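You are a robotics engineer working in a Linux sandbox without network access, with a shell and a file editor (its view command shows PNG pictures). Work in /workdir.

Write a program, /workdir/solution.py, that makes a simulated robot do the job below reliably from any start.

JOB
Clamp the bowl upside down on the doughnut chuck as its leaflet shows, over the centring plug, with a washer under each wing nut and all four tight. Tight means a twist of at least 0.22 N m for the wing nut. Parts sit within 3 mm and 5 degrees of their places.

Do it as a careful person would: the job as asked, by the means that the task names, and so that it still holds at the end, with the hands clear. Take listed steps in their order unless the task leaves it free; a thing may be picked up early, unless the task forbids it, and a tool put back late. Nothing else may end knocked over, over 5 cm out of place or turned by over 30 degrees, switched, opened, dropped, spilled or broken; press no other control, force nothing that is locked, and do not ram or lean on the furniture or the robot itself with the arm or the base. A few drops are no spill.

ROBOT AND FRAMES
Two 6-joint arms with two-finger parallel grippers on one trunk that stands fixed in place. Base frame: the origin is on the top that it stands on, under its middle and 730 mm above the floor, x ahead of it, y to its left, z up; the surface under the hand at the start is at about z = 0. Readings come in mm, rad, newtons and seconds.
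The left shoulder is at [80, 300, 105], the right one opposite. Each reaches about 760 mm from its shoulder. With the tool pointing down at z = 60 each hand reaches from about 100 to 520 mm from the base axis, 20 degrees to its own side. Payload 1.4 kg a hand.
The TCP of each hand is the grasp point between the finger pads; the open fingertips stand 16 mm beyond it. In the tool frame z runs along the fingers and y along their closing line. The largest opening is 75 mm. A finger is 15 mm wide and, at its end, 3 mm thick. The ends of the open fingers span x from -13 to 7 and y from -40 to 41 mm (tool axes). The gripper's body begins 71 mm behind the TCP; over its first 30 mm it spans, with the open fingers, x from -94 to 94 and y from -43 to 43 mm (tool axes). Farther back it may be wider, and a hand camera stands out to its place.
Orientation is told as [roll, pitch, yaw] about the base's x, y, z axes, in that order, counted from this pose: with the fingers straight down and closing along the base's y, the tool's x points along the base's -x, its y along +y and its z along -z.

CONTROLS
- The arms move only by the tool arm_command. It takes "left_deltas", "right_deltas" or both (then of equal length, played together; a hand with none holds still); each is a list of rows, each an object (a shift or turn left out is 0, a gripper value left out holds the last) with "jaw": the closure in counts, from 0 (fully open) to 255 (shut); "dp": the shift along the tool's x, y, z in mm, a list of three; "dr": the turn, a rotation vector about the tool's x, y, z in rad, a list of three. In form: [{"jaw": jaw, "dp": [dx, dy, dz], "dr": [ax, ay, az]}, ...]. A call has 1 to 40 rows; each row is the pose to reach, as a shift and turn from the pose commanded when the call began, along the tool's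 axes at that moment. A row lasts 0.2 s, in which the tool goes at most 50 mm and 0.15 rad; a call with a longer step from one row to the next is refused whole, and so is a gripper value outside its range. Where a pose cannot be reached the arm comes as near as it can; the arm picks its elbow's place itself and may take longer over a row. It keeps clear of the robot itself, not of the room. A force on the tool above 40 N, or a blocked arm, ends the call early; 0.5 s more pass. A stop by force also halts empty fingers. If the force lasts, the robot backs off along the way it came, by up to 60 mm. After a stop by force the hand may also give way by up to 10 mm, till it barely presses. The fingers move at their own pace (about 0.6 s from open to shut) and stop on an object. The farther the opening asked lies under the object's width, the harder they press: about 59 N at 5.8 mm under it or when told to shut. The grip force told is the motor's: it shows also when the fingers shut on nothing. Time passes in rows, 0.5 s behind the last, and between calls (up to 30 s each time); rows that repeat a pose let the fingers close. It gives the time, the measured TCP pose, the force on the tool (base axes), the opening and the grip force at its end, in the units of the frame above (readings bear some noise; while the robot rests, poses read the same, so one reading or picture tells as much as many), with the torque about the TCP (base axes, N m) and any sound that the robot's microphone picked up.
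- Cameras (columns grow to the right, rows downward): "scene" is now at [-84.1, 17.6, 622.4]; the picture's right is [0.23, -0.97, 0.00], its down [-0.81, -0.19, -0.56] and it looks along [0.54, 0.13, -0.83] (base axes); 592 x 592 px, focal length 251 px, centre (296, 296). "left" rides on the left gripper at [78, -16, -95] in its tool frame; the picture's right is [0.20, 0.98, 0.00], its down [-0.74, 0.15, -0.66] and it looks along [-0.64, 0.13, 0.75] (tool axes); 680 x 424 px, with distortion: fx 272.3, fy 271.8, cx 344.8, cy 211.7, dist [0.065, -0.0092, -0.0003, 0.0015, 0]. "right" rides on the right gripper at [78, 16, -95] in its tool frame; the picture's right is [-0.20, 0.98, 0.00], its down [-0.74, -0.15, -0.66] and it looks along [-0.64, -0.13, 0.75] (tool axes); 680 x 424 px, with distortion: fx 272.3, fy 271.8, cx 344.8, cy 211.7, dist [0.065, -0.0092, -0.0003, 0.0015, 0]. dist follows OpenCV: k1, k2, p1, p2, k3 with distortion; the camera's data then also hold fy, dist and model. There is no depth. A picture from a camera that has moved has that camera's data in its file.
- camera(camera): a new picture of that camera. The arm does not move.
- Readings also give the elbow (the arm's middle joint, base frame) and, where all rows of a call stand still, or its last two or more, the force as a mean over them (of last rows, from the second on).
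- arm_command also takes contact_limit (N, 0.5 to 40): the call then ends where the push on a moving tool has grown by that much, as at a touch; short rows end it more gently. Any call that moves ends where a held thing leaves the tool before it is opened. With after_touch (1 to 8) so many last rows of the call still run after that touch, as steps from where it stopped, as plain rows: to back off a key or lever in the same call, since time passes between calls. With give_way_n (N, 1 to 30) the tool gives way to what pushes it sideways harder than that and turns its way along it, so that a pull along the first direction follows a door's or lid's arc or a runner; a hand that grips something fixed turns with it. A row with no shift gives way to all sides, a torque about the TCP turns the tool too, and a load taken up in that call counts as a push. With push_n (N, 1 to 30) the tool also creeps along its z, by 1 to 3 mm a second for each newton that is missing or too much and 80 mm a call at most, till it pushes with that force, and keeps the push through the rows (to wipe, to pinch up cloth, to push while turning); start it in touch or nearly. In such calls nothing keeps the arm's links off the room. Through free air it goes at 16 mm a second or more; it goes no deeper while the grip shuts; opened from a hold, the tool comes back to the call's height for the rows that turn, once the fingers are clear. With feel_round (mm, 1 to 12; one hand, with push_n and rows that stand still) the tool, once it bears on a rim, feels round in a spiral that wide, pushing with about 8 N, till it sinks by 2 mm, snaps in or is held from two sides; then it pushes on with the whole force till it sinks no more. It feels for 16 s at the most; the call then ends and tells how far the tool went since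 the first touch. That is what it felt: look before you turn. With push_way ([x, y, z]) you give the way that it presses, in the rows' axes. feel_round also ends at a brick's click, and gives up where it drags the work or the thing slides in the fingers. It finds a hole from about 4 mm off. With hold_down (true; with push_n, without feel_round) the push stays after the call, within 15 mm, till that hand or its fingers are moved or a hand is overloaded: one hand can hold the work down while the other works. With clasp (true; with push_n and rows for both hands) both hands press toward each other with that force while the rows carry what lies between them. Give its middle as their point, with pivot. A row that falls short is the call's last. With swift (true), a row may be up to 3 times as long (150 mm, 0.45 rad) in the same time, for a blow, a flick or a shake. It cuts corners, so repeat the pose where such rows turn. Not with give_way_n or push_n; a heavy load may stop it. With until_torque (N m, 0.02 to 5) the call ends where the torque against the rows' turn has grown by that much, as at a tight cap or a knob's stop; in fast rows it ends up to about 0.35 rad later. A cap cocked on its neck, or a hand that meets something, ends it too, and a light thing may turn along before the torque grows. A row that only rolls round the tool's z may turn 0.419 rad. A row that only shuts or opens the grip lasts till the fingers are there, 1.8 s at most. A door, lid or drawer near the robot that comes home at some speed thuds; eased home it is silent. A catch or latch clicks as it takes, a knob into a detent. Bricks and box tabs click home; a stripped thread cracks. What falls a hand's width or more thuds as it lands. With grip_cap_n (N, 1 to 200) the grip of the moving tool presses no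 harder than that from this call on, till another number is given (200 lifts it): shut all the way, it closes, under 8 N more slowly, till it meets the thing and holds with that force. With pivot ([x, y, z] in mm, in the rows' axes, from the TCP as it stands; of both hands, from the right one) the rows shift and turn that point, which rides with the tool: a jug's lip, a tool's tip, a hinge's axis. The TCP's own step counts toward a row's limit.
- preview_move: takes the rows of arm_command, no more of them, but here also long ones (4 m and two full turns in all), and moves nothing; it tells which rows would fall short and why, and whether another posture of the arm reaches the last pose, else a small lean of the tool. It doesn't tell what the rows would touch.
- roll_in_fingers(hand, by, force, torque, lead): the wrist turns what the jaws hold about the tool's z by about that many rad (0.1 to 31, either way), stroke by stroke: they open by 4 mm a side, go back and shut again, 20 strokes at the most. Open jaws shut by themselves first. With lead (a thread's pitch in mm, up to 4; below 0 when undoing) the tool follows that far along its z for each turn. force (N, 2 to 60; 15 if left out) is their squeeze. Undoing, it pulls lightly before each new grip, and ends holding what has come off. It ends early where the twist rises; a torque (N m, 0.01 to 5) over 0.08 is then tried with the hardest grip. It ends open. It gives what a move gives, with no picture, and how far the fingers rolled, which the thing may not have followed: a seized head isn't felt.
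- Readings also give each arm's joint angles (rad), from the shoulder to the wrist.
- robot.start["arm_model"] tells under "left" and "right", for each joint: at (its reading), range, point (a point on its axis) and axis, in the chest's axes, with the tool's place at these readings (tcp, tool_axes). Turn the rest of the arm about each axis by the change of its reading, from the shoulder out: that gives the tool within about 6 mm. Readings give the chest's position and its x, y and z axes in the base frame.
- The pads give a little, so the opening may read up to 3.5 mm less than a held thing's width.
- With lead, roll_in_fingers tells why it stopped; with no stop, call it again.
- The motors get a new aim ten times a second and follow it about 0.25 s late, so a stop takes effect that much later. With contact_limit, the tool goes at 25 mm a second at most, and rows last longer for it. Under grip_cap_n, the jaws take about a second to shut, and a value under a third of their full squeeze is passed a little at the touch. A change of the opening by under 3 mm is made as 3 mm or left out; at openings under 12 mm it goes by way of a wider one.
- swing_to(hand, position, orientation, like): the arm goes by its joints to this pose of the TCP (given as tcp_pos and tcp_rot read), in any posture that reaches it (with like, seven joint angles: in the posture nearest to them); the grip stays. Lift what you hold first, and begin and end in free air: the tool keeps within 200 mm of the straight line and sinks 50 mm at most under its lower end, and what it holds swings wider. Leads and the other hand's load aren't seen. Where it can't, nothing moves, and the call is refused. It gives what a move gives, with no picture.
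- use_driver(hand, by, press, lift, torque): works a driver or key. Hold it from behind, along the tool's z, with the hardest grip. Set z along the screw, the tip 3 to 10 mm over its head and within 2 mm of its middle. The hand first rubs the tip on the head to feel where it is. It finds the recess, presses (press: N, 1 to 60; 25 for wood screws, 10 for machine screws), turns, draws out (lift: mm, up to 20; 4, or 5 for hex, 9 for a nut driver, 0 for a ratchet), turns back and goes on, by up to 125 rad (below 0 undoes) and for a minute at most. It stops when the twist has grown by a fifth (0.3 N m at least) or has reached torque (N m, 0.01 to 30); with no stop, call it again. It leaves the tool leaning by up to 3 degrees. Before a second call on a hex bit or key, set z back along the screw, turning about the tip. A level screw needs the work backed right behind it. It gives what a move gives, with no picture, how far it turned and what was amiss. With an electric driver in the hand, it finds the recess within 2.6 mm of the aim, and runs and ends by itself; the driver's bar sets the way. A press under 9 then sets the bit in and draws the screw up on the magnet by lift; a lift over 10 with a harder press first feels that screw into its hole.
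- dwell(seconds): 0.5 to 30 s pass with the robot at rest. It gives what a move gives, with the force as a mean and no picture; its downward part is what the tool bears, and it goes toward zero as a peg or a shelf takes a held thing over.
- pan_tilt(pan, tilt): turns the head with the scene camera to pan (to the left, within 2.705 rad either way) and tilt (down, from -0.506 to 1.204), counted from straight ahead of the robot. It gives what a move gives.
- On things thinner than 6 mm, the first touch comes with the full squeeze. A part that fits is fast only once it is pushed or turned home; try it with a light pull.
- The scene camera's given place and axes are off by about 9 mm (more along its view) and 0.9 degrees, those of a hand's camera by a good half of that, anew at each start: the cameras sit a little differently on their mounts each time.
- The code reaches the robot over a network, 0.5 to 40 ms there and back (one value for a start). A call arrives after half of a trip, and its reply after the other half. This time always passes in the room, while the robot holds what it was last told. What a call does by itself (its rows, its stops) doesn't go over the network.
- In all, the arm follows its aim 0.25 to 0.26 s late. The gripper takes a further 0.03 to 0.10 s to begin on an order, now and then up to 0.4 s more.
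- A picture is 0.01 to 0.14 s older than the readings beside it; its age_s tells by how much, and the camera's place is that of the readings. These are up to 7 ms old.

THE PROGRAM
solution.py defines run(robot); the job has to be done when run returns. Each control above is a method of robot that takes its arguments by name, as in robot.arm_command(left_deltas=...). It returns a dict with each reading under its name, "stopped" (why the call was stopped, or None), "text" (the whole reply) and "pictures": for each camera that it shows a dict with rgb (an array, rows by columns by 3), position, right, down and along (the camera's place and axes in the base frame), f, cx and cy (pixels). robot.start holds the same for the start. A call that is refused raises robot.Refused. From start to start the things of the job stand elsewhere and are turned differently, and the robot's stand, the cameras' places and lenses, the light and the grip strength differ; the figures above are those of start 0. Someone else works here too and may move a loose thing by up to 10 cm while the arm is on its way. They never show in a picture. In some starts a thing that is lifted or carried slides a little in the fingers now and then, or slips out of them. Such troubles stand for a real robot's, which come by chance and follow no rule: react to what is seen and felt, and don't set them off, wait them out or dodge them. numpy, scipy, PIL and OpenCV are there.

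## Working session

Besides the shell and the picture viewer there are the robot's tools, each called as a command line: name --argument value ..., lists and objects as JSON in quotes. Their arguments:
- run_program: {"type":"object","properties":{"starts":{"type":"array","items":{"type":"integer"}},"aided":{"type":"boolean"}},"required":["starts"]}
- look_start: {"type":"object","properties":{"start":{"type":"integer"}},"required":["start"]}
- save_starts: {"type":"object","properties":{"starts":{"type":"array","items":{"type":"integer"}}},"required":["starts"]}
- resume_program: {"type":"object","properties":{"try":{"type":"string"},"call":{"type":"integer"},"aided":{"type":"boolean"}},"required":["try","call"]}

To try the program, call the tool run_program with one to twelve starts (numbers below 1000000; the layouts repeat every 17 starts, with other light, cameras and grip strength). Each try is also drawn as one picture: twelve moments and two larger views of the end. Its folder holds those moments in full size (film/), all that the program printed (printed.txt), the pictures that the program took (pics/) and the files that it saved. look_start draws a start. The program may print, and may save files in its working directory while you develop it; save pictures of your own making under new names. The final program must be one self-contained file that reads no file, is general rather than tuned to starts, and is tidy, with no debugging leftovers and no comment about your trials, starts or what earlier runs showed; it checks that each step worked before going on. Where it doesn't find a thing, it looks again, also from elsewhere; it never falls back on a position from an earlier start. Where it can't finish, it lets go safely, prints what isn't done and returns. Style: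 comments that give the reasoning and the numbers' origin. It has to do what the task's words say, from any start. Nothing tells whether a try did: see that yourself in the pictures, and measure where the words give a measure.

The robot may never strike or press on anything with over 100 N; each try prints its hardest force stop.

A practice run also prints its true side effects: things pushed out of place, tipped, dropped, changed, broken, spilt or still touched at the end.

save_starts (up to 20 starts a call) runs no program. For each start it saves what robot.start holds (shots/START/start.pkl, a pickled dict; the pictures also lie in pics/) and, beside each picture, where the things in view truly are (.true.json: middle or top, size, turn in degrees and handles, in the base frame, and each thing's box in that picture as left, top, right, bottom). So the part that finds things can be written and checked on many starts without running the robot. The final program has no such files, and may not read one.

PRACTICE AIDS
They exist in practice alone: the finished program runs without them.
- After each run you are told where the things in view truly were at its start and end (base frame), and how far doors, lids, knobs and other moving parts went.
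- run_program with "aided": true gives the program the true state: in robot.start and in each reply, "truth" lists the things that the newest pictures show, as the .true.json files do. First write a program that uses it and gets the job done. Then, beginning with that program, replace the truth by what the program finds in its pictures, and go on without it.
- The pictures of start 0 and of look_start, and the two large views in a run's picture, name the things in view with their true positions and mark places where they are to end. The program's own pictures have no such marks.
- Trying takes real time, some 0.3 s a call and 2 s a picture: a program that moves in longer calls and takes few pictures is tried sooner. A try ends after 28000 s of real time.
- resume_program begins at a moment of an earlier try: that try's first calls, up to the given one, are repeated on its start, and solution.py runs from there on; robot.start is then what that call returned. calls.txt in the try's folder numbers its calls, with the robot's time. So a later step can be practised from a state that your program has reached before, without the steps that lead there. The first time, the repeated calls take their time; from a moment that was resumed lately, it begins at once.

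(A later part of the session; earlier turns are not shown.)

```bash
cd /workdir; cat src/m_job.py src/n_nuts.py src/o_run.py
```

```text
# ---------------------------------------------------------------- the job

# Heights of a part's underside over the bench: where it would first touch if it were off its place,
# and where it is let go. The ring is let go early, because the inner finger would meet the bowl.
TOUCH = {PLUG: 58.5, BOWL: 57.0, RING: STUD_TOP, WASHER: STUD_TOP, NUT: STUD_TOP}
RELEASE = {PLUG: CHUCK_TOP - 1, BOWL: CHUCK_TOP - 1, RING: RING_SEAT + 6, WASHER: RING_SEAT + RING_THICKNESS + 5, NUT: STUD_TOP}
HOME = {PLUG: CHUCK_TOP, BOWL: CHUCK_TOP, RING: RING_SEAT, WASHER: RING_SEAT + RING_THICKNESS}
OVER_STUDS = STUD_TOP + 16
# How wide a part is rubbed about in one round after the other, from its start to its end. At 1 the aim
# circles by 2.5 mm and pushes sideways as hard as down, which takes the part some 3 mm round its place.
RUBS = [(0.2, 0.7), (0.7, 1.2), (1.2, 1.5), (1.5, 0.5), (0.5, 0.3)]
PRESS = 4.5


class Job(Hands):
    @property
    def chuck(self):
        return self.all_of(CHUCK)[0]

    def goal(self, kind, at):
        """The stop over the chuck's middle or over one of its studs."""
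        poses = self.chuck.pose @ shift(at[X], at[Y], RELEASE[kind]) @ (ROUND if kind is NUT else alike(kind))
        return Stop(poses, OVER_STUDS - RELEASE[kind], 0)

    def goal_costs(self, kind, at, grasps=None):
        """By arm, pose and grasp. The more the tool leans, the flatter its camera sees the place."""
        lean = np.pi - tilt_of(GRIPS[kind].grasps if grasps is None else grasps)
        costs = self.table(kind, self.goal(kind, at), grasps) + (0.2 if kind in (PLUG, BOWL) else 0.8) * (lean / 0.52) ** 3
        if kind is NUT:
            strides = free_strides(costs)
            costs = np.where(strides >= 3, costs + 0.4 * (12 - strides), np.inf)
        return costs

    def bring_over(self, kind, at):
        """Fetch a part and hold it over its place. Returns the arm and the part's turn about the upright there."""
        arm = self.fetch(kind, self.goal_costs(kind, at).min(axis=1))
        costs = self.goal_costs(kind, at, inv(arm.hold)[None])[self.number(arm), :, 0]
        if np.isinf(costs).all():
            raise Setback(f"the {kind.name} lies badly in the fingers")
        goal = self.goal(kind, at)
        pose = goal.poses[np.argmin(costs)]
        self.approach(arm, pose @ inv(arm.hold), goal.rise)
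        return arm, level(inv(self.chuck.pose) @ pose) @ shift(z=-RELEASE[kind])

    def misjudged(self, shot, point):
        """How far off its true place the arm that took this picture will meet a point near the chuck."""
        anchor = next((thing for thing in self.all_of(RING) if thing.done), self.chuck)
        return apply(self.local(shot, anchor) @ inv(anchor.pose), [point])[0] - point

    def aim(self, arm, on_chuck):
        """Look, and bring the held part to just over its place. Returns that place at the bench's height."""
        self.check_hold(arm)
        shot = self.look_in_hand(arm)
        point = place(self.chuck.pose @ on_chuck) + TOUCH[arm.held] * UP
        target = shift(*self.misjudged(shot, point)) @ self.chuck.pose @ on_chuck
        above = shift(z=TOUCH[arm.held] + 4) @ target @ inv(arm.hold)
        if np.isinf(self.costs(arm, above[None], 0, arm.width))[0]:
            raise Setback(f"the {arm.held.name} has slid too far in the fingers")
        arm.glide(above)
        arm.settle(above, place(arm.hold), within=0.7, tries=8)
        return target

    def height(self, arm, target):
        return place(inv(target) @ arm.pose @ arm.hold)[Z]

    def lower(self, arm, target, height):
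        arm.glide(shift(z=height) @ target @ inv(arm.hold), stride=3)

    def rub(self, arm, target, widths):
        """Press the held part on what holds it up and circle with it, so that a hole finds its stud and does not jam."""
        phase, width = 0.95 * np.arange(20), np.linspace(*widths, 20)
        way = rot(Z, phase)[:, :3, X] * width[:, None]
        poses = shift(*(2.5 * way + (self.height(arm, target) - 1) * UP).T) @ target @ rot(Z, 0.03 * width * np.sin(1.7 * phase))
        arm.follow(arm.posture(poses @ inv(arm.hold)), force=PRESS * (0.8 * way - UP), point=place(arm.hold))

    def work_on(self, arm, target):
        """Bring the held part down over its stud or studs; tells whether it went."""
        kind = arm.held
        # The wrist gives more than its readings tell, so a part that is held up may seem some mm lower.
        through = 0.4 * TOUCH[kind] + 0.6 * RELEASE[kind]
        self.lower(arm, target, TOUCH[kind] - 6)
        for widths in RUBS:
            if self.height(arm, target) > through:
                self.rub(arm, target, widths)
        went = self.height(arm, target) <= through
        self.lower(arm, target, RELEASE[kind] - 1 if went else TOUCH[kind] + 14)
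        return went

    def sits(self, kind, at):
        """Is a part of this kind in that place, well within the job's 3 mm and 5 degrees? Then it is done."""
        for thing in self.all_of(kind):
            off = place(inv(self.chuck.pose) @ thing.pose) - at - HOME[kind] * UP
            if np.linalg.norm(off[:2]) < 2.5 and abs(off[Z]) < (5 if kind is WASHER else 2.5) and tilt_of(thing.pose) < 5 * DEG:
                thing.done = True
                return True
        return False

    def seat(self, kind, at=(0, 0, 0)):
        self.take_stock()
        if self.sits(kind, at):
            return
        arm, on_chuck = self.bring_over(kind, at)
        if not any(self.work_on(arm, self.aim(arm, on_chuck)) for _ in range(3)):
            raise Setback(f"the {kind.name} does not go on")
        self.let_go(arm, arm.width + (7 if kind is RING else 12), OVER_STUDS - RELEASE[kind] + 5)
        thing = self.enter(kind, shift(z=HOME[kind]) @ self.chuck.pose @ on_chuck, (2, 2, 3, 0.03, 0.03, 0.01 if kind.turns else 1e-3))
        self.look(arm)
        self.check(thing, 2)
        if not self.sits(kind, at):
            raise Setback(f"the {kind.name} is not in its place")


def free_strides(costs):
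    """For each turn of a nut (the second axis), how many strides it can go on from there, half a turn at most."""
    return np.cumprod([np.roll(np.isfinite(costs), -k, axis=1) for k in range(13)], axis=0).sum(axis=0) - 1


# ---------------------------------------------------------------- the nuts

NUT_SEAT = RING_SEAT + RING_THICKNESS + WASHER_THICKNESS
# The job asks for 0.22 N m. The wrist's own friction reads as 0.1, so this is about 0.4 on the nut.
TIGHT = 0.5
# A nut can be held with the hand turned on by so many strides from the grip across the wing tips. From 5 to 7
# the pads lie on the boss, and at 7 a wing lies on a pad as well, so that nothing can slip. At 8 and 9 the
# closing fingers push the nut on until it lies as at 7, which is too rough for a nut that is nearly tight.
# These are the costs in strides, for spinning a nut and for feeling its twist.
HOLDS = np.tile([[2, np.inf, np.inf, np.inf, np.inf, 2, 1.5, 1, 0, 1, np.inf, np.inf],
                 [14, np.inf, np.inf, np.inf, np.inf, 7, 5, 0, 9, 12, np.inf, np.inf]], 2)
PUSHED = np.maximum(np.arange(24) % 12 - 7, 0)


def screwed(pose, angle):
    """A nut's pose after so many rad clockwise."""
    return pose @ rot(Z, -angle) @ shift(z=-PITCH * angle / (2 * np.pi))


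class Clamping(Job):
    """Starts the nuts and turns them stroke by stroke, as far each time as the wrist can follow."""

    def nut_on(self, at):
        for nut in self.all_of(NUT):
            if np.linalg.norm((place(inv(self.chuck.pose) @ nut.pose) - at)[:2]) < 5 and nut.pose[Z, 3] > NUT_SEAT - 5:
                nut.done = True
                return nut
        return None

    def on_stud(self, at, pose):
        """The pose on that stud's axis with the same height and heading."""
        return shift(*apply(self.chuck.pose, [at])[0, :2], pose[Z, 3]) @ rot(Z, heading(pose[:3, X]))

    def turn(self, arm, pose, angle, **options):
        """Turn the tool about a nut's axis, and return the nut's pose after that."""
        way = screwed(pose, np.linspace(0, angle, int(abs(angle) / 0.13) + 2)[1:])
        arm.follow(arm.posture(way @ inv(arm.hold)), point=place(arm.hold), **options)
        return way[-1]

    def start_nut(self, at):
        """Set a nut on a stud and turn it under a light push, until a pull shows that the thread has taken it."""
        arm, on_chuck = self.bring_over(NUT, at)
        stop = Stop(shift(z=STUD_TOP) @ self.chuck.pose @ on_chuck @ ROUND, 6, 0)
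        angle = STRIDE * free_strides(self.table(NUT, stop, inv(arm.hold)[None]))[self.number(arm), 0, 0]
        for attempt in range(5):
            target = self.aim(arm, on_chuck)
            try:
                self.lower(arm, target, STUD_TOP - 5)
                if attempt:
                    self.rub(arm, target, (0.25 * attempt, 0.2))
                pose = shift(z=self.height(arm, target) - 1) @ target
                pose = self.turn(arm, pose, angle, force=-PRESS * UP)
                # A loose nut follows this pull by 8 mm or more; on the thread, the wrist gives 3 at most.
                height = self.height(arm, target)
                arm.follow(arm.posture(shift(z=5) @ arm.pose), force=4 * UP, point=place(arm.hold))
                if self.height(arm, target) < height + 5:
                    arm.glide(pose @ inv(arm.hold), stride=3)
                    break
            except Setback:
                # It may be on the thread by now, so it must not be carried off. A look will tell.
                pose = self.on_stud(at, arm.pose @ arm.hold)
                break
            arm.glide(shift(z=14) @ pose @ inv(arm.hold))
            self.turn(arm, shift(z=14) @ pose, -angle)
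        else:
            raise Setback("the wing nut does not take the thread")
        self.let_go(arm, GRIPS[NUT].opening, OVER_STUDS + 12 - pose[Z, 3])
        nut = self.enter(NUT, pose, (1, 1, 2, 0.02, 0.02, 0.15))
        self.look(arm)
        if not self.check(nut):
            raise Setback("the wing nut has not stayed on its stud")

    def ways_to_turn(self, nut, pose, feeling):
        """Costs, free strides and merits of holding a nut, each by arm, turn of the hand and lean."""
        costs = self.table(NUT, Stop(pose @ ROUND, OVER_STUDS + 12 - pose[Z, 3], 0), FROM_ABOVE, nut)
        strides = free_strides(costs)
        return costs, strides, np.where(strides > 0, np.minimum(strides + PUSHED[:, None], 12) - costs - HOLDS[int(feeling), :, None], -np.inf)

    def reach_nut(self, nut, at, feeling):
        """Bring open fingers round a nut from above. Returns the arm, the nut's pose as it meets it, and the way to hold it."""
        if self.calibration.doubt_of_turn(nut) > 0.2 and not self.check(nut, len(nut.sights) + 1):
            raise Setback("the wing nut is not on its stud")
        for _ in range(3):
            pose = self.on_stud(at, nut.pose)
            merits = self.ways_to_turn(nut, pose, feeling)[2]
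            if np.isinf(merits.max()):
                raise Setback("no hand can turn the wing nut on")
            number, turn, lean = np.unravel_index(np.argmax(merits), merits.shape)
            arm = list(self.arms.values())[number]
            self.approach(arm, pose @ ROUND[turn] @ FROM_ABOVE[lean], OVER_STUDS + 12 - pose[Z, 3], GRIPS[NUT].opening)
            shot = self.look(arm)
            if abs(heading((inv(pose) @ nut.pose)[:3, X])) < 0.12:
                break
        pose = shift(*self.misjudged(shot, place(pose)) + (nut.pose - pose)[Z, 3] * UP) @ pose
        arm.hold = inv(ROUND[turn] @ FROM_ABOVE[lean])
        arm.glide(pose @ inv(arm.hold), stride=6)
        arm.settle(pose @ inv(arm.hold), (0, 0, TIP), within=1.5, height=1.5, angle=0.03, tries=3)
        return arm, pose, turn, lean

    def swing_back(self, arm, nut, pose, turn, lean, feeling):
        """Turn the open fingers back for the next stroke, unless coming anew from above gains much. Returns the hand's new turn."""
        costs, _, merits = self.ways_to_turn(nut, pose, feeling)
        turns = (turn - np.arange(16)) % 24
        free = np.cumprod(np.isfinite(costs[self.number(arm), turns[1:], lean]))
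        options = np.where(np.r_[1, free], merits[self.number(arm), turns, lean], -np.inf)
        back = np.argmax(options)
        if options[back] <= merits.max() - 4:
            return None
        self.turn(arm, pose, -back * STRIDE)
        return turns[back]

    def stroke(self, arm, pose, angle, feeling):
        """Turn a nut that is held. Returns its pose, how far it went and whether it is tight."""
        if not feeling:
            return self.turn(arm, pose, angle, until_torque=TIGHT), angle, False
        # Against a tight nut the twist grows by 0.06 N m a degree, and by a third of that as a nut comes to bear.
        done, step = 0.0, 4 * DEG
        while done < angle - 1e-6:
            step = min(step, angle - done)
            pose, done = self.turn(arm, pose, step), done + step
            # Both measures are noisy, and the joints' lag reads a little higher than the motors' torque.
            twist = min(arm.twist, -arm.exerted(place(arm.hold))[3] - 0.07)
            if twist > TIGHT:
                return pose, done, True
            step = min(2 * step, 20 * DEG) if twist < 0.2 else 4 * DEG
        return pose, done, False

    def drive(self, at, angle, feeling):
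        """Turn a nut on by an angle or, feeling its twist, until it is tight. Returns how far it went and whether it is."""
        nut, done, tight = self.nut_on(at), 0.0, False
        while done < angle - 1e-6 and not tight:
            arm, pose, turn, lean = self.reach_nut(nut, at, feeling)
            start, doubt = pose, 1.0
            try:
                while turn is not None:
                    strides = self.ways_to_turn(nut, pose, feeling)[1][self.number(arm), turn, lean]
                    width = arm.shut(55)
                    if width < BOSS - 3 or (width > SPAN - 3) != (turn % 12 == 0):
                        raise Setback(f"the fingers closed to {width:.0f} mm on the wing nut")
                    pose, done, turn = screwed(pose, PUSHED[turn] * STRIDE), done + PUSHED[turn] * STRIDE, turn - PUSHED[turn]
                    arm.hold = inv(ROUND[turn] @ FROM_ABOVE[lean])
                    strides = np.clip(strides, 1, 12 - PUSHED[8] * (not feeling))
                    pose, part, tight = self.stroke(arm, pose, np.clip(angle - done, 0.05, strides * STRIDE), feeling)
                    arm.open(GRIPS[NUT].opening)
                    if tight:
                        # Under that twist the wrist gives, and pads on the boss slip until a wing catches.
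                        lost = 0.08 + STRIDE * (turn % 12 > 0) * (7 - turn % 12)
                        pose, part = screwed(pose, -lost), part - lost
                    done += part
                    turn = None if tight or done > angle - 1e-6 else self.swing_back(arm, nut, pose, turn, lean, feeling)
                doubt = 0.4 if BOSS + 4 < width < SPAN - 3 else 0.1
            finally:
                self.revise(nut, self.on_stud(at, nut.pose @ inv(start) @ pose), (0.5, 0.5, 0.4 + doubt / 2, 0.01, 0.01, doubt))
            self.rise(arm, OVER_STUDS + 12 - pose[Z, 3])
            self.look(arm)
        return done, tight

    def run_down(self, at):
        """Put a nut on a stud and spin it down to just over its washer. The ring rocks on the bowl, so none may go first."""
        for _ in range(5):
            if self.nut_on(at) is None:
                self.start_nut(at)
            nut = self.nut_on(at)
            if nut is None or not self.check(nut):
                raise Setback("the wing nut is not on its stud")
            left = nut.pose[Z, 3] - NUT_SEAT - 1.5
            if left < 0.8:
                return
            self.drive(at, left / PITCH * 2 * np.pi, False)
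        raise Setback("the wing nut does not go down")

    def pull_up(self, at):
        if self.nut_on(at) is None:
            self.run_down(at)
        return self.drive(at, np.pi, True)

    def tighten(self):
        """Crosswise, half a turn at most at a time, until a whole round finds every nut tight already."""
        firm = 0
        for at in [STUDS[k] for k in (0, 2, 1, 3)] * 12:
            angle, tight = self.persist(self.pull_up, at)
            firm = firm + 1 if tight and angle < 20 * DEG else int(tight)
            if firm == 4:
                return
        raise Setback("the wing nuts do not get tight")


# ---------------------------------------------------------------- seeing it through

class Worker(Clamping):
    def free_hands(self):
        """After a setback: put down what is still held, and lift the open fingers clear."""
        for arm in self.arms.values():
            if self.holding(arm):
                self.set_aside(arm)
            elif not parked(arm):
                if arm.held is not None:
                    self.note_loss(arm.held, place(arm.pose @ arm.hold))
                self.let_go(arm, min(arm.width + 12, OPEN), 25)

    def persist(self, step, *arguments):
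        """Do a step, and begin it anew after each setback."""
        for arm in self.arms.values():
            arm.unlucky = []
        for count in range(8):
            try:
                if count:
                    self.free_hands()
                return step(*arguments)
            except (Setback, self.robot.Refused, np.linalg.LinAlgError) as setback:
                reason = setback
                for arm in self.arms.values():
                    arm.unlucky.append(arm.q)
        raise Setback(reason)

    def withdraw(self):
        for arm in self.arms.values():
            self.park(arm)

    def steps(self):
        """What is to be done, in the leaflet's order."""
        return ([("finding the chuck", self.overview)]
                + [(f"calibrating the {side} arm", self.calibrate, arm) for side, arm in self.arms.items()]
                + [(f"fitting the {kind.name}", self.seat, kind) for kind in (PLUG, BOWL, RING)]
                + [(f"fitting washer {k}", self.seat, WASHER, at) for k, at in enumerate(STUDS, 1)]
                + [(f"fitting wing nut {k}", self.run_down, at) for k, at in enumerate(STUDS, 1)]
                + [("tightening the wing nuts", self.tighten), ("taking the hands away", self.withdraw)])


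def run(robot):
    worker = Worker(robot)
    steps = worker.steps()
    try:
        while steps:
            worker.persist(*steps[0][1:])
            steps.pop(0)
        print("The bowl is clamped and all four wing nuts are tight.")
    except Setback as setback:
        print(f"Stopped: {setback}. Not done: {', '.join(step[0] for step in steps)}.")
        for step in (worker.free_hands, worker.withdraw):
            with contextlib.suppress(Setback):
                worker.persist(step)
```

```bash
cd /workdir; cat src/i_look.py src/j_survey.py
```

```text
# ---------------------------------------------------------------- looking for things

# robot: its own parts that are in the way; fits: of the things that were sighted in the picture
Shot = collections.namedtuple("Shot", "eye view robot fits")
LIMBS = [(link, Shape(brick(low, high))) for link, low, high in ARM_BOXES]
MAST = Shape(rod(55, 0, 75, 12), rod(30, 75, 450, 8))


class Lookout(Bench):
    """Takes pictures, finds things in them, and keeps the calibration up to date."""

    def __init__(self, robot):
        super().__init__(robot)
        self.robot = robot
        self.calibration = Calibration(self.arms)

    def shoot(self, arm=None):
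        name = arm.side if arm else "scene"
        return self.develop(self.robot.camera(camera=name)["pictures"][name], arm)

    def develop(self, picture, arm):
        shot = Shot(Eye(picture, arm), View.of(picture), [], {})
        if arm:
            self.sight_fingers(shot, arm)
            tool = inv(shot.eye.on_tool(arm.errors))
            shot.robot.append((hand_shape(arm.width), tool))
            if arm.held is not None:
                shot.robot.append((arm.held.shape, tool @ arm.hold))
        back = inv(self.camera(shot))
        shot.robot.append((MAST, back))
        for other in self.arms.values():
            if other is not arm:
                shot.robot.extend((shape, back @ other.links(other.q)[link]) for link, shape in LIMBS)
        return shot

    def sight_fingers(self, shot, arm):
        """The fingers in the picture tell how the camera sits on the hand. A few sightings are enough."""
        count = sum(thing is None and eye.name == arm.side for eye, thing, *_ in self.calibration.sightings)
        if arm.held is None and count < 8:
            kind = fingers(arm.width)
            guess, spread = self.calibration.expect(shot.eye, kind, np.eye(4), on_tool=True)
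            fit = shot.view.locate(kind, [guess], spread, [(Shape(PALM), guess)], self.rng)
            if fit and fit.support > 0.5:
                self.calibration.add(shot.eye, kind, None, fit)
                self.calibration.adjust()

    def camera(self, shot):
        return shot.eye.pose(self.calibration.errors[shot.eye.name])

    def blockers(self, shot, but=None):
        back = inv(self.camera(shot))
        return shot.robot + [(thing.kind.shape, back @ thing.pose) for thing in self.things if thing is not but]

    def tinted(self, shot, kind, T):
        """Does the surface differ from the bench around it as this kind's does?"""
        a, b, c = apply(T, kind.shape.triangles[kind.shape.facing(place(inv(T)))]).swapaxes(0, 1)
        area = np.linalg.norm(np.cross(b - a, c - a), axis=1)
        inside = self.rng.choice((a + b + c) / 3, 60, p=area / area.sum())
        around = apply(T, 1.35 * kind.shape.radius * rot(Z, np.arange(40))[:, :3, X])
        colours = []
        for points in (inside, around):
            columns, rows = shot.view.project(points[shot.view.shows(points)]).astype(int).T
            colours.append(np.median(shot.view.lab[rows, columns], axis=0))
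        return (colours[0] - colours[1]) @ kind.tint[0] > kind.tint[1]

    def scan(self, shot, kind, floor=0.0, count=6):
        """Likely poses of a kind on a level surface, from matching its plan with the picture as seen from above."""
        camera, view = self.camera(shot), shot.view
        scale = 1.2 * (camera[Z, 3] - floor) / view.focal[0]
        x, y = np.meshgrid(*[np.arange(-230, 231) * scale + at for at in place(camera)[:2] + 130 * scale * camera[:2, Z]])
        height = floor + {CHUCK: CHUCK_TOP, BOWL: 5}.get(kind, kind.rests[0][Z, 3] + kind.shape.middle[Z] * (kind is not NUT))
        points = apply(inv(camera), np.dstack([x, y, np.full(x.shape, height)]))
        above = View(cv2.remap(view.lab, view.project(points).astype(np.float32), None, cv2.INTER_LINEAR), (1, 1), (0, 0))
        above.grain = view.grain
        free = view.in_sight(points[1::3, 1::3], self.blockers(shot))
        above.tensor[..., 1:] *= cv2.resize(cv2.erode(free.astype(np.uint8), None), x.shape)[..., None]
        poses = [T @ rest for rest in kind.rests for T in kind.headings(2 if kind is RING else max(0.07, 2.5 * scale / kind.shape.radius))]
        scores = []
        for T in poses:
            points, along, weights = kind.shape.outline(apply(inv(T), [(10, 10, 1e4)])[0], T[Z, :3], 70)
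            normals = np.cross(along @ T[:3, :3].T, UP)[:, :2]
            scores.append(above.match(230 + apply(T, points)[:, :2] / scale, normals, weights, np.array([230, 230])))
        which, score = np.argmax(scores, axis=0), np.max(scores, axis=0)
        for _ in range(count):
            _, best, _, (column, row) = cv2.minMaxLoc(score)
            cv2.circle(score, (column, row), int(0.7 * kind.shape.radius / scale), 0, -1)
            yield shift(x[row, column], y[row, column], floor) @ poses[which[row, column]]

    def scan_for_leaflet(self, shot, count=6):
        """It has no plan to speak of, so its face is tried all over the bench, in strides of 90 mm."""
        back, view, options = inv(self.camera(shot)), shot.view, []
        for x, y, yaw in itertools.product(range(200, 1000, 90), range(-720, 721, 90), np.arange(-180, 60, 6) * DEG):
            T = back @ shift(x, y) @ rot(Z, yaw)
            if place(inv(T @ SHEET))[Z] > 150 and view.shows(apply(T, [LEAFLET.shape.middle]))[0]:
                _, pixels, normals, weights, shown = view.trace(LEAFLET.shape, T, [], 80)
                _, score, _, at = cv2.minMaxLoc(view.match(pixels, normals, weights, np.array([14, 14])))
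                middle = apply(T, [LEAFLET.shape.middle])
                slide = view.motion(middle, place(T))[0, :, :3] @ back[:3, :2]
                options.append((score * shown, shift(*np.linalg.solve(slide, np.subtract(at, 14))) @ inv(back) @ T))
        return [pose for _, pose in sorted(options, key=lambda o: -o[0])[:count]]

    def spot(self, shot, kind, floor=0.0, count=6):
        """Things of a kind that a picture shows and that are not known yet, as fits, the best first."""
        back, blockers, fits = inv(self.camera(shot)), self.blockers(shot), []
        spread = turned(back) @ np.diag(kind.spread(15 if kind is LEAFLET else 4, 0.08) ** 2) @ turned(back).T
        for pose in self.scan_for_leaflet(shot) if kind is LEAFLET else self.scan(shot, kind, floor, count):
            # The plan says little about the turn of what stands tall.
            tall = kind is CHUCK or (kind is NUT and tilt_of(pose) < 0.5)
            guesses = back @ pose @ (kind.headings(0.2) if tall else [np.eye(4)])
            fit = shot.view.locate(kind, guesses, spread + Calibration.floor(shot.eye, kind, guesses[0]), blockers, self.rng, 2)
            if fit and fit.shown > 0.4 and (kind.tint is None or self.tinted(shot, kind, fit.pose)):
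                fits.append(fit)
        return sorted(fits, key=lambda fit: -fit.merit)


# ---------------------------------------------------------------- knowing where everything is

# In the order in which they hide each other least.
STOCK = {LEAFLET: 1, RING: 1, CHUCK: 1, BOARD: 1, BOWL: 1, PLUG: 1, REST: 1, WASHER: 4, NUT: 4}
SPOTS = np.array([(x, y, 0) for x in range(-50, 900, 50) for y in range(-750, 751, 50)], float)


class Survey(Lookout):
    """Keeps the list of things true: sights them in every picture, and searches for those that are missing."""

    def __init__(self, robot):
        super().__init__(robot)
        self.leads = []                   # (merit, kind, pose) of what may be a missing thing
        self.seen = np.zeros(len(SPOTS))  # how well each spot of the bench has been searched
        self.lost_at = {}                 # where a kind was last known to be
        self.decoys = []                  # where something looked like a missing thing from one side only

    def enter(self, kind, pose, spread):
        self.things.append(Thing(kind, pose, spread))
        self.calibration.enter(self.things[-1])
        return self.things[-1]

    def revise(self, thing, pose, spread):
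        """Note that a thing has been moved to a pose."""
        thing.pose, thing.guess, thing.spread, thing.sights = pose, pose, np.array(spread), []
        self.calibration.enter(thing)

    def renew(self, thing):
        """Enter a thing anew, as one that may have been nudged since it was seen."""
        self.things.remove(thing)
        return self.enter(thing.kind, thing.pose, (2.5, 2.5, 0.6, 0.03, 0.03, 0.1 if thing.kind.turns else 1e-3))

    def lose(self, thing):
        if thing in self.things:
            self.things.remove(thing)
            self.note_loss(thing.kind, thing.middle)

    def note_loss(self, kind, point):
        self.lost_at[kind] = point * [1, 1, 0]
        self.seen[:] = 0

    def missing(self, kind):
        return STOCK[kind] - len(self.all_of(kind)) - sum(arm.held is kind for arm in self.arms.values())

    def record(self, shot, thing, fit):
        shot.fits[thing] = fit
        self.calibration.add(shot.eye, thing.kind, thing, fit)
        thing.misses = 0
        if shot.eye.name != "scene":
            thing.sights.append(unit(thing.middle - place(self.camera(shot))))

    def adopt(self, shot, kind, fit):
        """Enter a thing that was spotted, as resting on a level surface."""
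        pose = self.camera(shot) @ fit.pose
        if kind.give is FLAT:
            pose = level(pose)
            pose[Z, 3] = self.floor_under(place(pose))
        thing = self.enter(kind, pose, kind.spread(40, 1.0))
        self.record(shot, thing, fit)
        self.calibration.adjust()
        return thing

    def sight(self, shot, thing):
        """Fit a known thing near where it should show. Bare bench gives a support near 0.1, clutter 0.3."""
        kind, blockers = thing.kind, self.blockers(shot, thing)
        guess, spread = self.calibration.expect(shot.eye, kind, thing.pose, thing)
        distance = np.linalg.norm(apply(guess, [kind.shape.middle]))
        shown = shot.view.trace(kind.shape, guess, blockers, 60)[-1]
        if distance > (300 if kind.small else 1000 if shot.eye.name == "scene" else 650) or shown < (0.35 if kind.small else 0.2):
            return
        doubt = np.sqrt(np.trace(spread[:3, :3]))
        fit = shot.view.locate(kind, [guess], spread, blockers, self.rng, tries=4 if doubt > 2 else 2)
        if fit and fit.merit > (0.28 if kind is NUT and doubt < 4 else 0.42):
            self.record(shot, thing, fit)
            if doubt > 4:
                self.calibration.adjust()
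        elif shown > 0.75 and distance < 450:
            thing.misses += 1

    def look(self, arm=None):
        """Take a picture and learn from it where things are, where they have gone, and where to look for them."""
        shot = self.shoot(arm)
        for thing in sorted(self.things, key=lambda thing: (thing.kind.small, -len(thing.sights))):
            self.sight(shot, thing)
            if thing.misses >= 3 and not (thing.done or thing.kind.small or thing.kind in (CHUCK, LEAFLET)):
                self.lose(thing)
        if shot.fits:
            self.calibration.adjust(1)
        return shot

    def note_leads(self, shot, kinds):
        for kind in kinds:
            if self.missing(kind) > 0:
                self.leads += [(fit.merit, kind, self.camera(shot) @ fit.pose) for fit in self.spot(shot, kind, count=5)]

    def look_at(self, target, distances, unlike=()):
        """Look at a point with a hand's camera: from high above, where bare metal shows bright, but unlike earlier sights."""
        for farther in (1, 1.4, 2):
            options = []
            for arm in self.arms.values():
                if arm.held is None:
                    q, sight = self.viewpoints(arm, target, np.multiply(distances, farther), 45)
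                    alike = np.max(sight @ np.reshape([*unlike, UP], (-1, 3)).T, axis=1, initial=-1)
                    cost = (np.arccos(-sight[:, Z]) + 1.5 * np.maximum(0.5 - np.arccos(alike.clip(-1, 1)), 0)
                            + 0.04 * np.linalg.norm(q - arm.q, axis=1))
                    options += [(cost[k], arm, q[k]) for k in np.argsort(cost)[:1]]
            if options:
                _, arm, q = min(options, key=lambda option: option[0])
                self.travel(arm, q, opening=OPEN, margin=35)
                return self.look(arm)
        return None

    def look_closely(self, kind, pose, unlike=()):
        return self.look_at(apply(pose, [kind.shape.middle])[0], (175, 215) if kind.small else (230, 300), unlike)

    def check(self, thing, sights=1):
        """Look at a thing until it has been seen so often; lose it if three pictures do not show it."""
        tried = list(thing.sights)
        for _ in range(sights + 2):
            if len(thing.sights) >= sights or thing not in self.things:
                break
            shot = self.look_closely(thing.kind, thing.pose, tried)
            if shot:
                tried.append(unit(thing.middle - place(self.camera(shot))))
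        if not thing.sights:
            self.lose(thing)
        return thing in self.things

    def search_further(self, kind):
        """Look at the part of the bench that is likeliest to hold the kind and has been searched least."""
        known = np.array([thing.middle for thing in self.things])
        near = self.lost_at.get(kind, np.median(known, axis=0))
        reach = np.min([np.linalg.norm(SPOTS - place(T), axis=1) for T in SHOULDER.values()], axis=0)
        likely = np.exp(-np.linalg.norm(SPOTS - near, axis=1) / 250) * (reach < 780) * (distance_to(self.obstacles(top=False), SPOTS) > 0)
        apart = np.linalg.norm(SPOTS[:, None] - SPOTS, axis=2)
        best = np.argmax(np.exp(-(apart / 110) ** 2) @ (likely * np.exp(-self.seen)))
        shot = self.look_at(SPOTS[best], (260, 330))
        self.seen += np.exp(-(apart[best] / 80) ** 2)
        return shot

    def note_searched(self, shot):
        points = apply(inv(self.camera(shot)), SPOTS)
        shown = shot.view.in_sight(points, self.blockers(shot), border=20)
        self.seen += 3 * shown * (self.camera(shot)[Z, 3] / np.linalg.norm(points, axis=1)) ** 8

    def spot_anywhere(self, shot, kind):
        """What has been lost may have fallen on something else."""
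        fits = self.spot(shot, kind)
        for thing in self.things:
            if kind in self.lost_at and thing.kind in FLOORS and thing in shot.fits:
                floor = thing.pose[Z, 3] + FLOORS[thing.kind]
                fits += [fit for fit in self.spot(shot, kind, floor)
                         if abs(self.floor_under(place(self.camera(shot) @ fit.pose)) - floor) < 1]
        return sorted(fits, key=lambda fit: -fit.merit)

    def find(self, kind):
        """Search for one more thing of a kind: follow the best lead, or else look where no picture has looked."""
        for _ in range(24):
            self.leads = [(merit, k, pose) for merit, k, pose in self.leads if merit > (0.33 if k is NUT else 0.45)
                          and all(np.linalg.norm(place(pose) - thing.middle) > 1.3 * k.shape.radius for thing in self.all_of(k))]
            mine = [lead for lead in self.leads if lead[1] is kind]
            if mine:
                pose = max(mine, key=lambda lead: lead[0])[2]
                shot = self.look_closely(kind, pose)
            else:
                shot = self.search_further(kind)
            found = []
            if shot:
                self.note_searched(shot)
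                self.note_leads(shot, [other for other in (BOARD, BOWL, PLUG, REST) if other is not kind])
                for fit in self.spot_anywhere(shot, kind):
                    at = self.camera(shot) @ fit.pose
                    if fit.merit > (0.45 if kind is NUT else 0.58) and np.linalg.norm(place(fit.pose)) < (270 if kind.small else 450):
                        taken = [thing.middle for thing in self.all_of(kind)] + self.decoys
                        if self.missing(kind) > 0 and all(np.linalg.norm(place(at) - point) > kind.shape.radius for point in taken):
                            found.append(self.adopt(shot, kind, fit))
                    else:
                        self.leads.append((fit.merit, kind, at))
            for thing in found:
                if kind.small and self.check(thing, 2) and len(thing.sights) < 2:
                    self.things.remove(thing)
                    self.decoys.append(thing.middle)
            if mine:
                self.leads = [lead for lead in self.leads if lead[1] is not kind or np.linalg.norm(place(lead[2] - pose)) > 25]
            if self.missing(kind) <= 0:
                return
        self.decoys = []
        raise Setback(f"no {kind.name} to be found")

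    def take_stock(self):
        """See to it that all things of the job are known."""
        for kind in (RING, CHUCK, BOARD, BOWL, PLUG, WASHER, NUT):
            if kind is WASHER and self.missing(kind) > 0:
                self.look_at_pegs()
            if self.missing(kind) > 0:
                self.find(kind)

    def look_at_pegs(self):
        """Which pegs hold washers? The board may have been moved, so it is all looked at afresh."""
        board = self.all_of(BOARD)[0]
        self.things = [thing for thing in self.things if thing is not board and not
                       (thing.kind is WASHER and abs(thing.pose[Z, 3] - PEG_SHOULDER) < 3)]
        if not self.check(self.enter(BOARD, board.pose, BOARD.spread(10, 0.1)), 2):
            self.find(BOARD)
        hoped, tried = [self.enter(WASHER, self.all_of(BOARD)[0].pose @ shift(x, y, PEG_SHOULDER), (1.5, 1.5, 0.5, 0.02, 0.02, 1e-3))
                        for x, y, _ in PEGS], []
        for washer in hoped * 2:
            if not washer.sights and washer.misses < 2:
                shot = self.look_closely(WASHER, washer.pose, tried)
                tried += [unit(washer.middle - place(self.camera(shot)))] if shot else []
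        self.things = [thing for thing in self.things if thing.sights or thing not in hoped]

    def overview(self):
        """Find the large things with the head's camera, before and after the arms have made way."""
        shots = [self.develop(self.robot.start["pictures"]["scene"], None)]
        for arm in self.arms.values():
            arm.follow([np.r_[arm.q[0], PARKED[1:]], PARKED])
        for pans in ((0.45, -0.45), (0, 0.9, -0.9)):
            for pan in pans:
                self.robot.pan_tilt(pan=pan, tilt=0.95)
                shots.append(self.shoot())
            for kind, enough in ((LEAFLET, 0.42), (RING, 0.6), (CHUCK, 0.55), (BOARD, 0.6), (BOWL, 0.6), (PLUG, 0.65), (REST, 0.55)):
                if self.missing(kind):
                    fits = [(fit, shot) for shot in shots for fit in self.spot(shot, kind, count=4)]
                    fits.sort(key=lambda pair: -pair[0].merit)
                    self.leads += [(fit.merit, kind, self.camera(shot) @ fit.pose) for fit, shot in fits]
                    if fits and fits[0][0].merit > enough:
                        thing = self.adopt(fits[0][1], kind, fits[0][0])
                        for shot in shots:
                            if thing not in shot.fits:
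                                self.sight(shot, thing)
            if not (self.missing(LEAFLET) or self.missing(CHUCK)):
                return
        raise Setback("the chuck and its leaflet are not to be seen")

    def calibrate(self, arm):
        """Look at the large things nearest to the arm from postures as unlike each other as can be."""
        postures = [arm.q]
        for count, rank in enumerate((0, 0, 1, 1, 2, 0, 1)):
            large = sorted((thing for thing in self.things if thing.kind in (CHUCK, RING, BOARD, BOWL, PLUG)),
                           key=lambda thing: np.linalg.norm(thing.middle - place(SHOULDER[arm.side])))
            for farther in (1, 1.4, 2):
                q, _ = self.viewpoints(arm, large[rank % len(large)].middle, np.multiply((230, 320), farther), 50)
                if len(q) > 5:
                    novelty = np.linalg.norm(q[:, None] - postures, axis=2).min(axis=1)
                    postures.append(q[np.argmax(novelty) if count else np.argmin(novelty)])
                    self.travel(arm, postures[-1], opening=30 if count == 1 else OPEN, margin=50)
                    shot = self.look(arm)
                    if count > 2:
                        self.note_leads(shot, (RING, BOARD, BOWL, PLUG, REST, NUT))
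                    break
```

View /workdir/view/layouts.png

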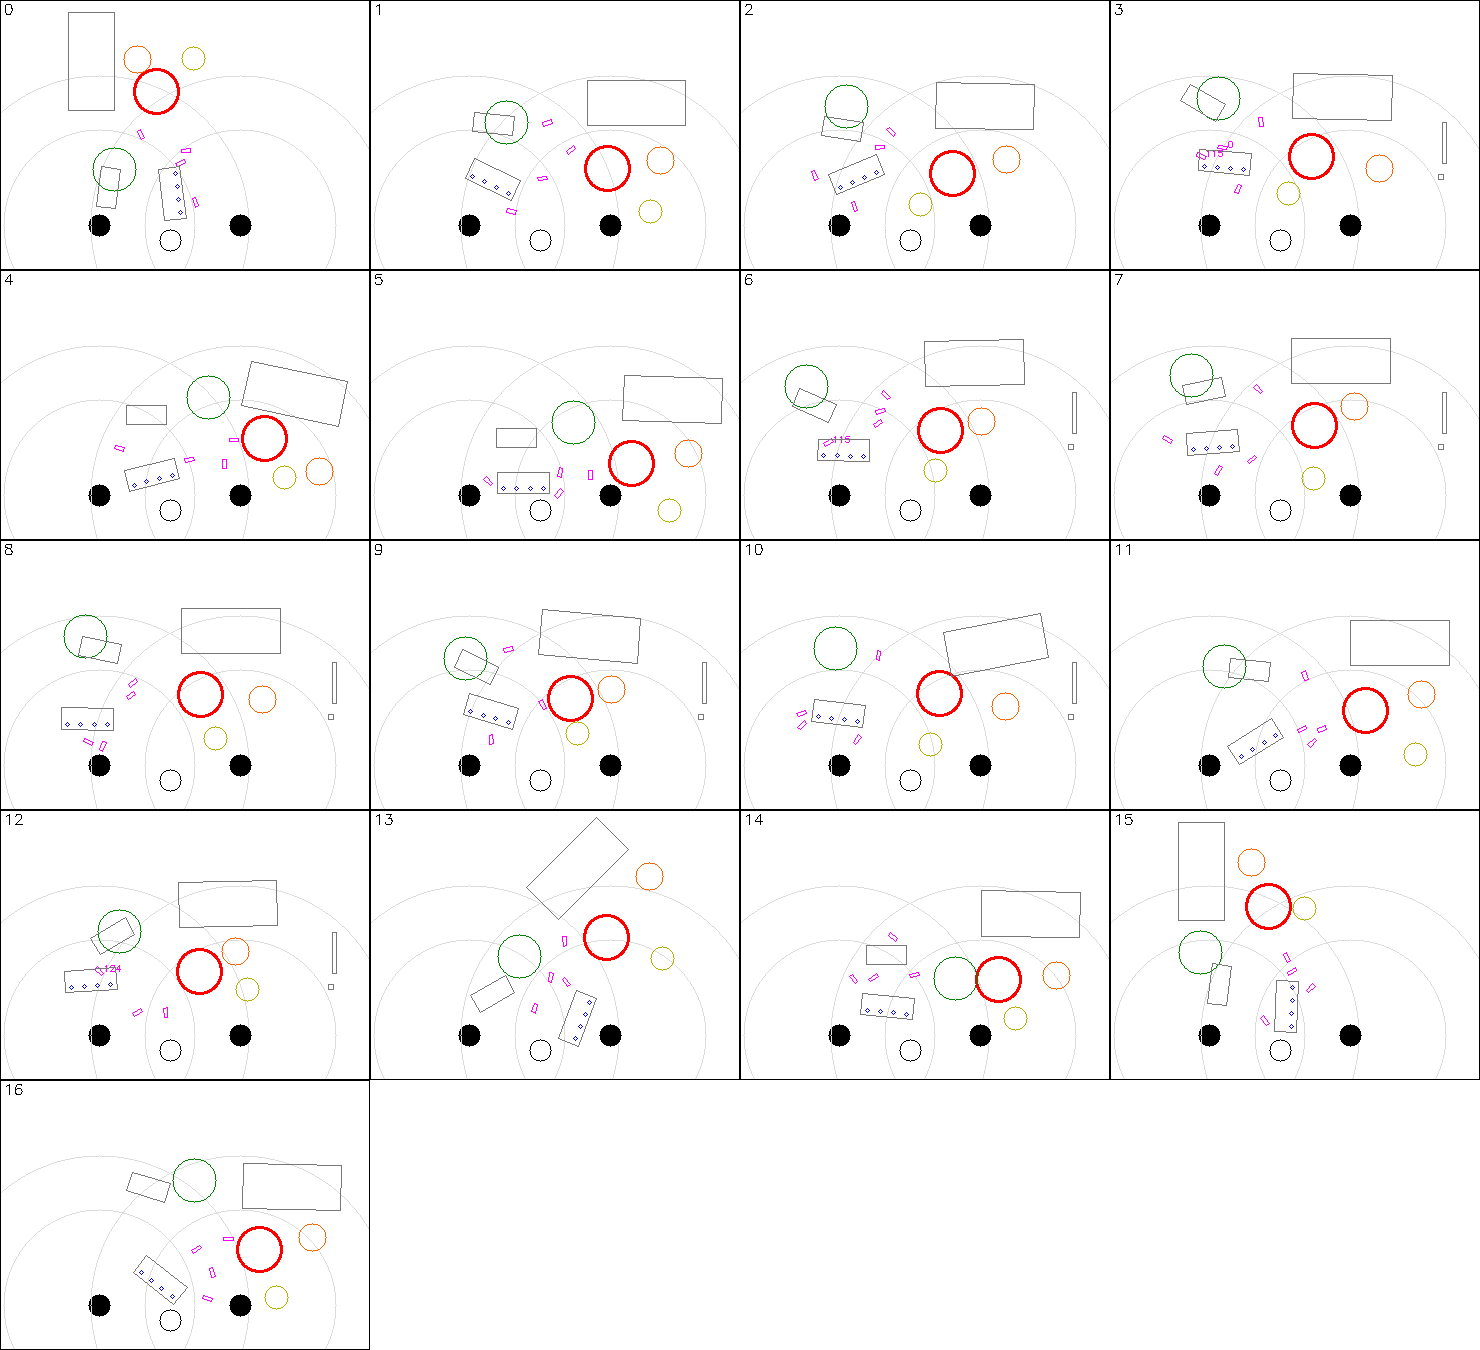

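```bash
cd /workdir; cat t17.py why.py why2.py truthlib.py ed.py sv.py; sed -n 60,124p src/h_calib.py
```

```text
# offline planner test on all layouts
from harness import *
from multiprocessing import Pool
def world(s):
    D,R=load(s); L=Planner(R); o=pickle.load(open(f'data/cal{s}.pkl','rb'))
    for k in o['errors']: L.calibration.errors[k][:]=o['errors'][k]
    K={k.name:k for k in NAMED.values()}
    for n,p,t in o['things']: L.enter(K[n],p,np.ones(6)).sights=[1]
    return L
def runs(c):  # feasible strides from each start
    ok=np.isfinite(c); return np.cumprod([np.roll(ok,-k,axis=1) for k in range(13)],axis=0).sum(0)-1
def one(s):
    L=world(s); C=L.all_of(CHUCK)[0].pose; out=[]; t0=time.time()
    jobs=[(PLUG,(0,0,0),48,68),(BOWL,(0,0,0),48,68),(RING,(0,0,0),86,34)]+[(WASHER,S,97,23) for S in STUDS]+[(NUT,S,104.5,18) for S in STUDS]
    for kind,S,z,rise in jobs:
        at=C@shift(S[0],S[1],z); c=L.table(kind,Stop(at@(ROUND if kind is NUT else alike(kind)),rise,0)); txt=''
        if kind is NUT:
            c[:,:,len(LEANS):]=np.inf; r=runs(c); c=np.where(r>=3,c+(12-r)*.5,np.inf); txt=f'[{r.max()*15}]'
        try:
            for _ in range(5):
                leg=L.plan([t for t in L.all_of(kind) if not t.done],c.min(1)); L.things.remove(leg.thing)
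                T=leg.thing.pose@leg.take@leg.grasp; a=list(L.arms.values()).index(leg.arm)
                if leg.put is None:
                    txt+=f'{leg.arm.side[0].upper()}{180-tilt_of(T)/DEG:.0f}>{180-tilt_of(at@leg.grasp)/DEG:.0f}'; break
                P=leg.put; txt+=f'{leg.arm.side[0]}{180-tilt_of(T)/DEG:.0f}>{180-tilt_of(P@leg.grasp)/DEG:.0f}'+(f't{tilt_of(P)/DEG:.0f}' if kind is NUT else '')+','
                if kind is NUT and tilt_of(P)<.6: P=shift(*place(P)[:2])@rot(Z,heading(P[:3,0]))
                L.enter(kind,P,np.ones(6))
        except Setback: txt+='FAIL'; [L.things.remove(t) for t in [t for t in L.all_of(kind) if not t.done][:1]]
        L.enter(kind,C@shift(S[0],S[1],{RING:80,WASHER:92}.get(kind,z)),np.ones(6)).done=True; out.append(txt)
    print(s%17,f'{time.time()-t0:.0f}s',*out[:3],'|',*out[3:7],'|',*out[7:],flush=True)
if __name__=='__main__': Pool(2).map(one,[int(a) for a in sys.argv[1:]] or range(17,34),1)
from t17 import *
def why(L,arm,tool,rise,opening,but=None):
    q=arm.posture(np.stack([tool,shift(z=rise)@tool])); room=room_left(q)
    if np.isnan(q).any(): return '.'
    if room.min()<=.035: k=room.argmin(); return str(np.minimum(q[k]-LOWEST,HIGHEST-q[k]).argmin())
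    F=arm.links(q[0]); c,r=arm_balls(arm.side,F,opening)
    groups={'T':[TOP],'H':HEAD_POST,'W':L.walls(),'A':[crate(low, high, arm.other.links(PARKED)[link]) for link, low, high in ARM_BOXES]}
    for t in L.things:
        if t is not but: groups.setdefault({'ring rest':'s','peg board':'d'}.get(t.kind.name,t.kind.name[0] if t.kind is not NUT else 'n'),[]).extend(t.obstacles())
    d={k:(distance_to(o,c+3.5*UP)-1.35*r).min() for k,o in groups.items() if o}; d['o']=own_clearance(arm.side,q[0],opening)
    k=min(d,key=d.get); return '#' if d[k]>0 else k
def assembled(s):
    L=world(s); C=L.all_of(CHUCK)[0].pose
    L.things=[t for t in L.things if t.kind not in (PLUG,BOWL,RING,WASHER)]
    for k,z in ((PLUG,48),(BOWL,48),(RING,80)): L.enter(k,C@shift(z=z),np.ones(6))
    return L,C
if __name__=='__main__':
    L,C=assembled(int(sys.argv[1]))
    for S in STUDS:
        P=shift(*apply(C,[S])[0,:2],100); print(place(P))
        if len(sys.argv)>2 and STUDS.index(S) not in eval(sys.argv[2]): continue
        for i,lean in enumerate(LEANS):
            print(f'{lean:5.1f}',*[''.join(why(L,a,P@rot(Z,y*DEG-np.pi/2)@FROM_ABOVE[i],32,46) for y in np.arange(-180,180,7.5)) for a in L.arms.values()])
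from why import *
s=int(sys.argv[1]); L=world(s); C=L.all_of(CHUCK)[0].pose
for t in L.things: print(t.kind.name,place(t.pose).round(),round(heading(t.pose[:3,0])/DEG),end='; ')
print()
for kind,g in ((PLUG,lambda l:shift(z=18)@pinch([l],7.5)[0]),(BOWL,lambda l:shift(z=52)@pinch([l],6.5)[0])):
    t=L.all_of(kind)[0]
    for name,P,rise in (('src',shift(*place(t.pose)),40),('goal',shift(*place(C)[:2],47),73)):
        print(kind.name,name)
        for lean in LEANS[6:]:
            r=[''.join(why(L,a,P@rot(Z,y*DEG)@g(lean),rise,GRIPS[kind].opening,t) for y in np.arange(-105,105,7.5)) for a in L.arms.values()]
            if set(''.join(r))!={'.'}: print(f'{lean:5.1f}',*r)
from lib import *
import layouts,pickle
KINDS={'centring plug':(PLUG,12.5),'turned bowl':(BOWL,28),'plywood clamp ring':(RING,6),'steel washer':(WASHER,1),'wing nut':(NUT,10),'long peg board':(BOARD,11),'chuck leaflet':(LEAFLET,133),'ring rest':(REST,8)}
def tpose(t):
    k,h=KINDS[t['name']]
    return shift(*t['centre'])@rot(Z,t['yaw']*DEG)@rot(X,(t['tilt'] if k is NUT else 0)*DEG)@shift(0,0,-h)
def tthings(T): return [Thing(KINDS[t['name']][0],tpose(t)) for t in T if t['name'] in KINDS]
def pack(pic): return {**{k:v for k,v in pic.items() if k!='rgb'},'png':cv2.imencode('.png',pic['rgb'])[1]}
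def unpack(pic): return {**pic,'rgb':cv2.imdecode(pic['png'],1)}
def load(s):
    D=pickle.load(open(f'/workdir/data/s{s}.pkl','rb'))
    class R: start={**D['start'],'pictures':D['pics']}
    return D,R
np.set_printoptions(precision=2,suppress=True,linewidth=170)
class E:
    def __init__(s,p): s.p='/workdir/'+p; s.t=open(s.p).read()
    def rep(s,a,b):
        assert a in s.t,('missing',a); s.t=s.t.replace(a,b); open(s.p,'w').write(s.t); return s
    def cut(s,a,b,new):
        i=s.t.index(a); j=s.t.index(b,i) if b else len(s.t); s.t=s.t[:i]+new+s.t[j:]; open(s.p,'w').write(s.t); return s
# sv.py run n1 n2 ... : montage of annotated shots
import sys; from vis import *
a=sys.argv[2:]; sc=float(a.pop(0)) if '.' in a[0] else .55
ims=[cv2.imread(f'runs/{sys.argv[1]}/st/{int(n):04d}.jpg') for n in a]
for im,n in zip(ims,a): cv2.putText(im,n,(10,40),0,1.3,(0,255,255),3)
tile(ims,2 if len(ims)<5 else 3,'view/c.png',sc)
            self.spread = np.pad(self.spread, (0, 6))
        span = self.spans[thing]
        self.spread[span] = self.spread[:, span] = 0
        self.spread[span, span] = np.diag(thing.spread ** 2)
        self.sightings = [sighting for sighting in self.sightings if sighting[1] is not thing]

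    def doubt(self, thing):
        """How many mm a thing's place may be off."""
        return np.sqrt(np.diag(self.spread)[self.spans[thing]][:2].sum())

    def doubt_of_turn(self, thing):
        return np.sqrt(np.diag(self.spread)[self.spans[thing]][5])

    def camera(self, eye, on_tool=False):
        return with_slopes(eye.on_tool if on_tool else eye.pose, self.errors[eye.name])

    def relative(self, eye, camera, pose, thing):
        """A pose in the camera's frame, and its steps per unknown."""
        T, slopes = inv(camera[0]) @ pose, camera[1]
        J = np.zeros((6, len(self.spread)))
        J[:, self.spans[eye.name]] = -slopes
        J[:3, self.spans[eye.name]] += np.cross(place(T), slopes[3:].T).T
        if thing is not None:
            J[:, self.spans[thing]] = turned(camera[0]).T
        return T, J

    @staticmethod
    def floor(eye, kind, T):
        """What no fit explains: play in the arm, and edges that blur by a quarter of a pixel."""
        sight, blur = place(T), 0.25 / 270 * np.linalg.norm(place(T)) / kind.shape.radius
        play = 1.5 if eye.name == "scene" else 0.2 + 0.0007 * np.linalg.norm(sight)
        return block_diag(play ** 2 * np.eye(3) + blur ** 2 * np.outer(sight, sight), (0.002 + 1.5 * blur) ** 2 * np.eye(3))

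    def expect(self, eye, kind, pose, thing=None, on_tool=False):
        """Where a thing should show in a picture, with the covariance."""
        T, J = self.relative(eye, self.camera(eye, on_tool), pose, thing)
        return T, J @ self.spread @ J.T + self.floor(eye, kind, T)

    def add(self, eye, kind, thing, fit):
        whiten = np.linalg.inv(np.linalg.cholesky(np.eye(6) + fit.slope @ self.floor(eye, kind, fit.pose) @ fit.slope.T))
        self.sightings.append((eye, thing, fit.pose, whiten @ fit.slope, whiten @ fit.miss))

    def adjust(self, rounds=2):
        things = [key for key in self.spans if isinstance(key, Thing)]
        prior = np.concatenate([ARM_SPREAD, ARM_SPREAD, HEAD_SPREAD] + [thing.spread for thing in things]) ** -2.0
        for count in range(rounds):
            pull = np.concatenate([ARM_GUESS - self.errors["left"], ARM_GUESS - self.errors["right"], -self.errors["scene"]]
                                  + [gap(thing.pose, thing.guess) for thing in things])
            camera = functools.lru_cache(None)(self.camera)
            slopes, misses = [], []
            for eye, thing, seen, slope, miss in self.sightings:
                T, J = self.relative(eye, camera(eye, thing is None), thing.pose if thing else np.eye(4), thing)
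                slopes.append(slope @ J)
                misses.append(miss - slope @ gap(seen, T))
            J, misses, step = np.vstack(slopes), np.concatenate(misses), None
            for _ in range(4):
                # A sighting that the others contradict loses its say.
                w = 1.0 if step is None else np.repeat(1 / (1 + ((misses - J @ step).reshape(-1, 6) ** 2).sum(1) / 16), 6)
                normal = J.T * w @ J + np.diag(prior)
                step = np.linalg.solve(normal, J.T * w @ misses + prior * pull)
            for name, errors in self.errors.items():
                errors += step[self.spans[name]]
            for thing in things:
                thing.pose = moved(thing.pose, step[self.spans[thing]])
        self.spread = np.linalg.inv(normal)
```

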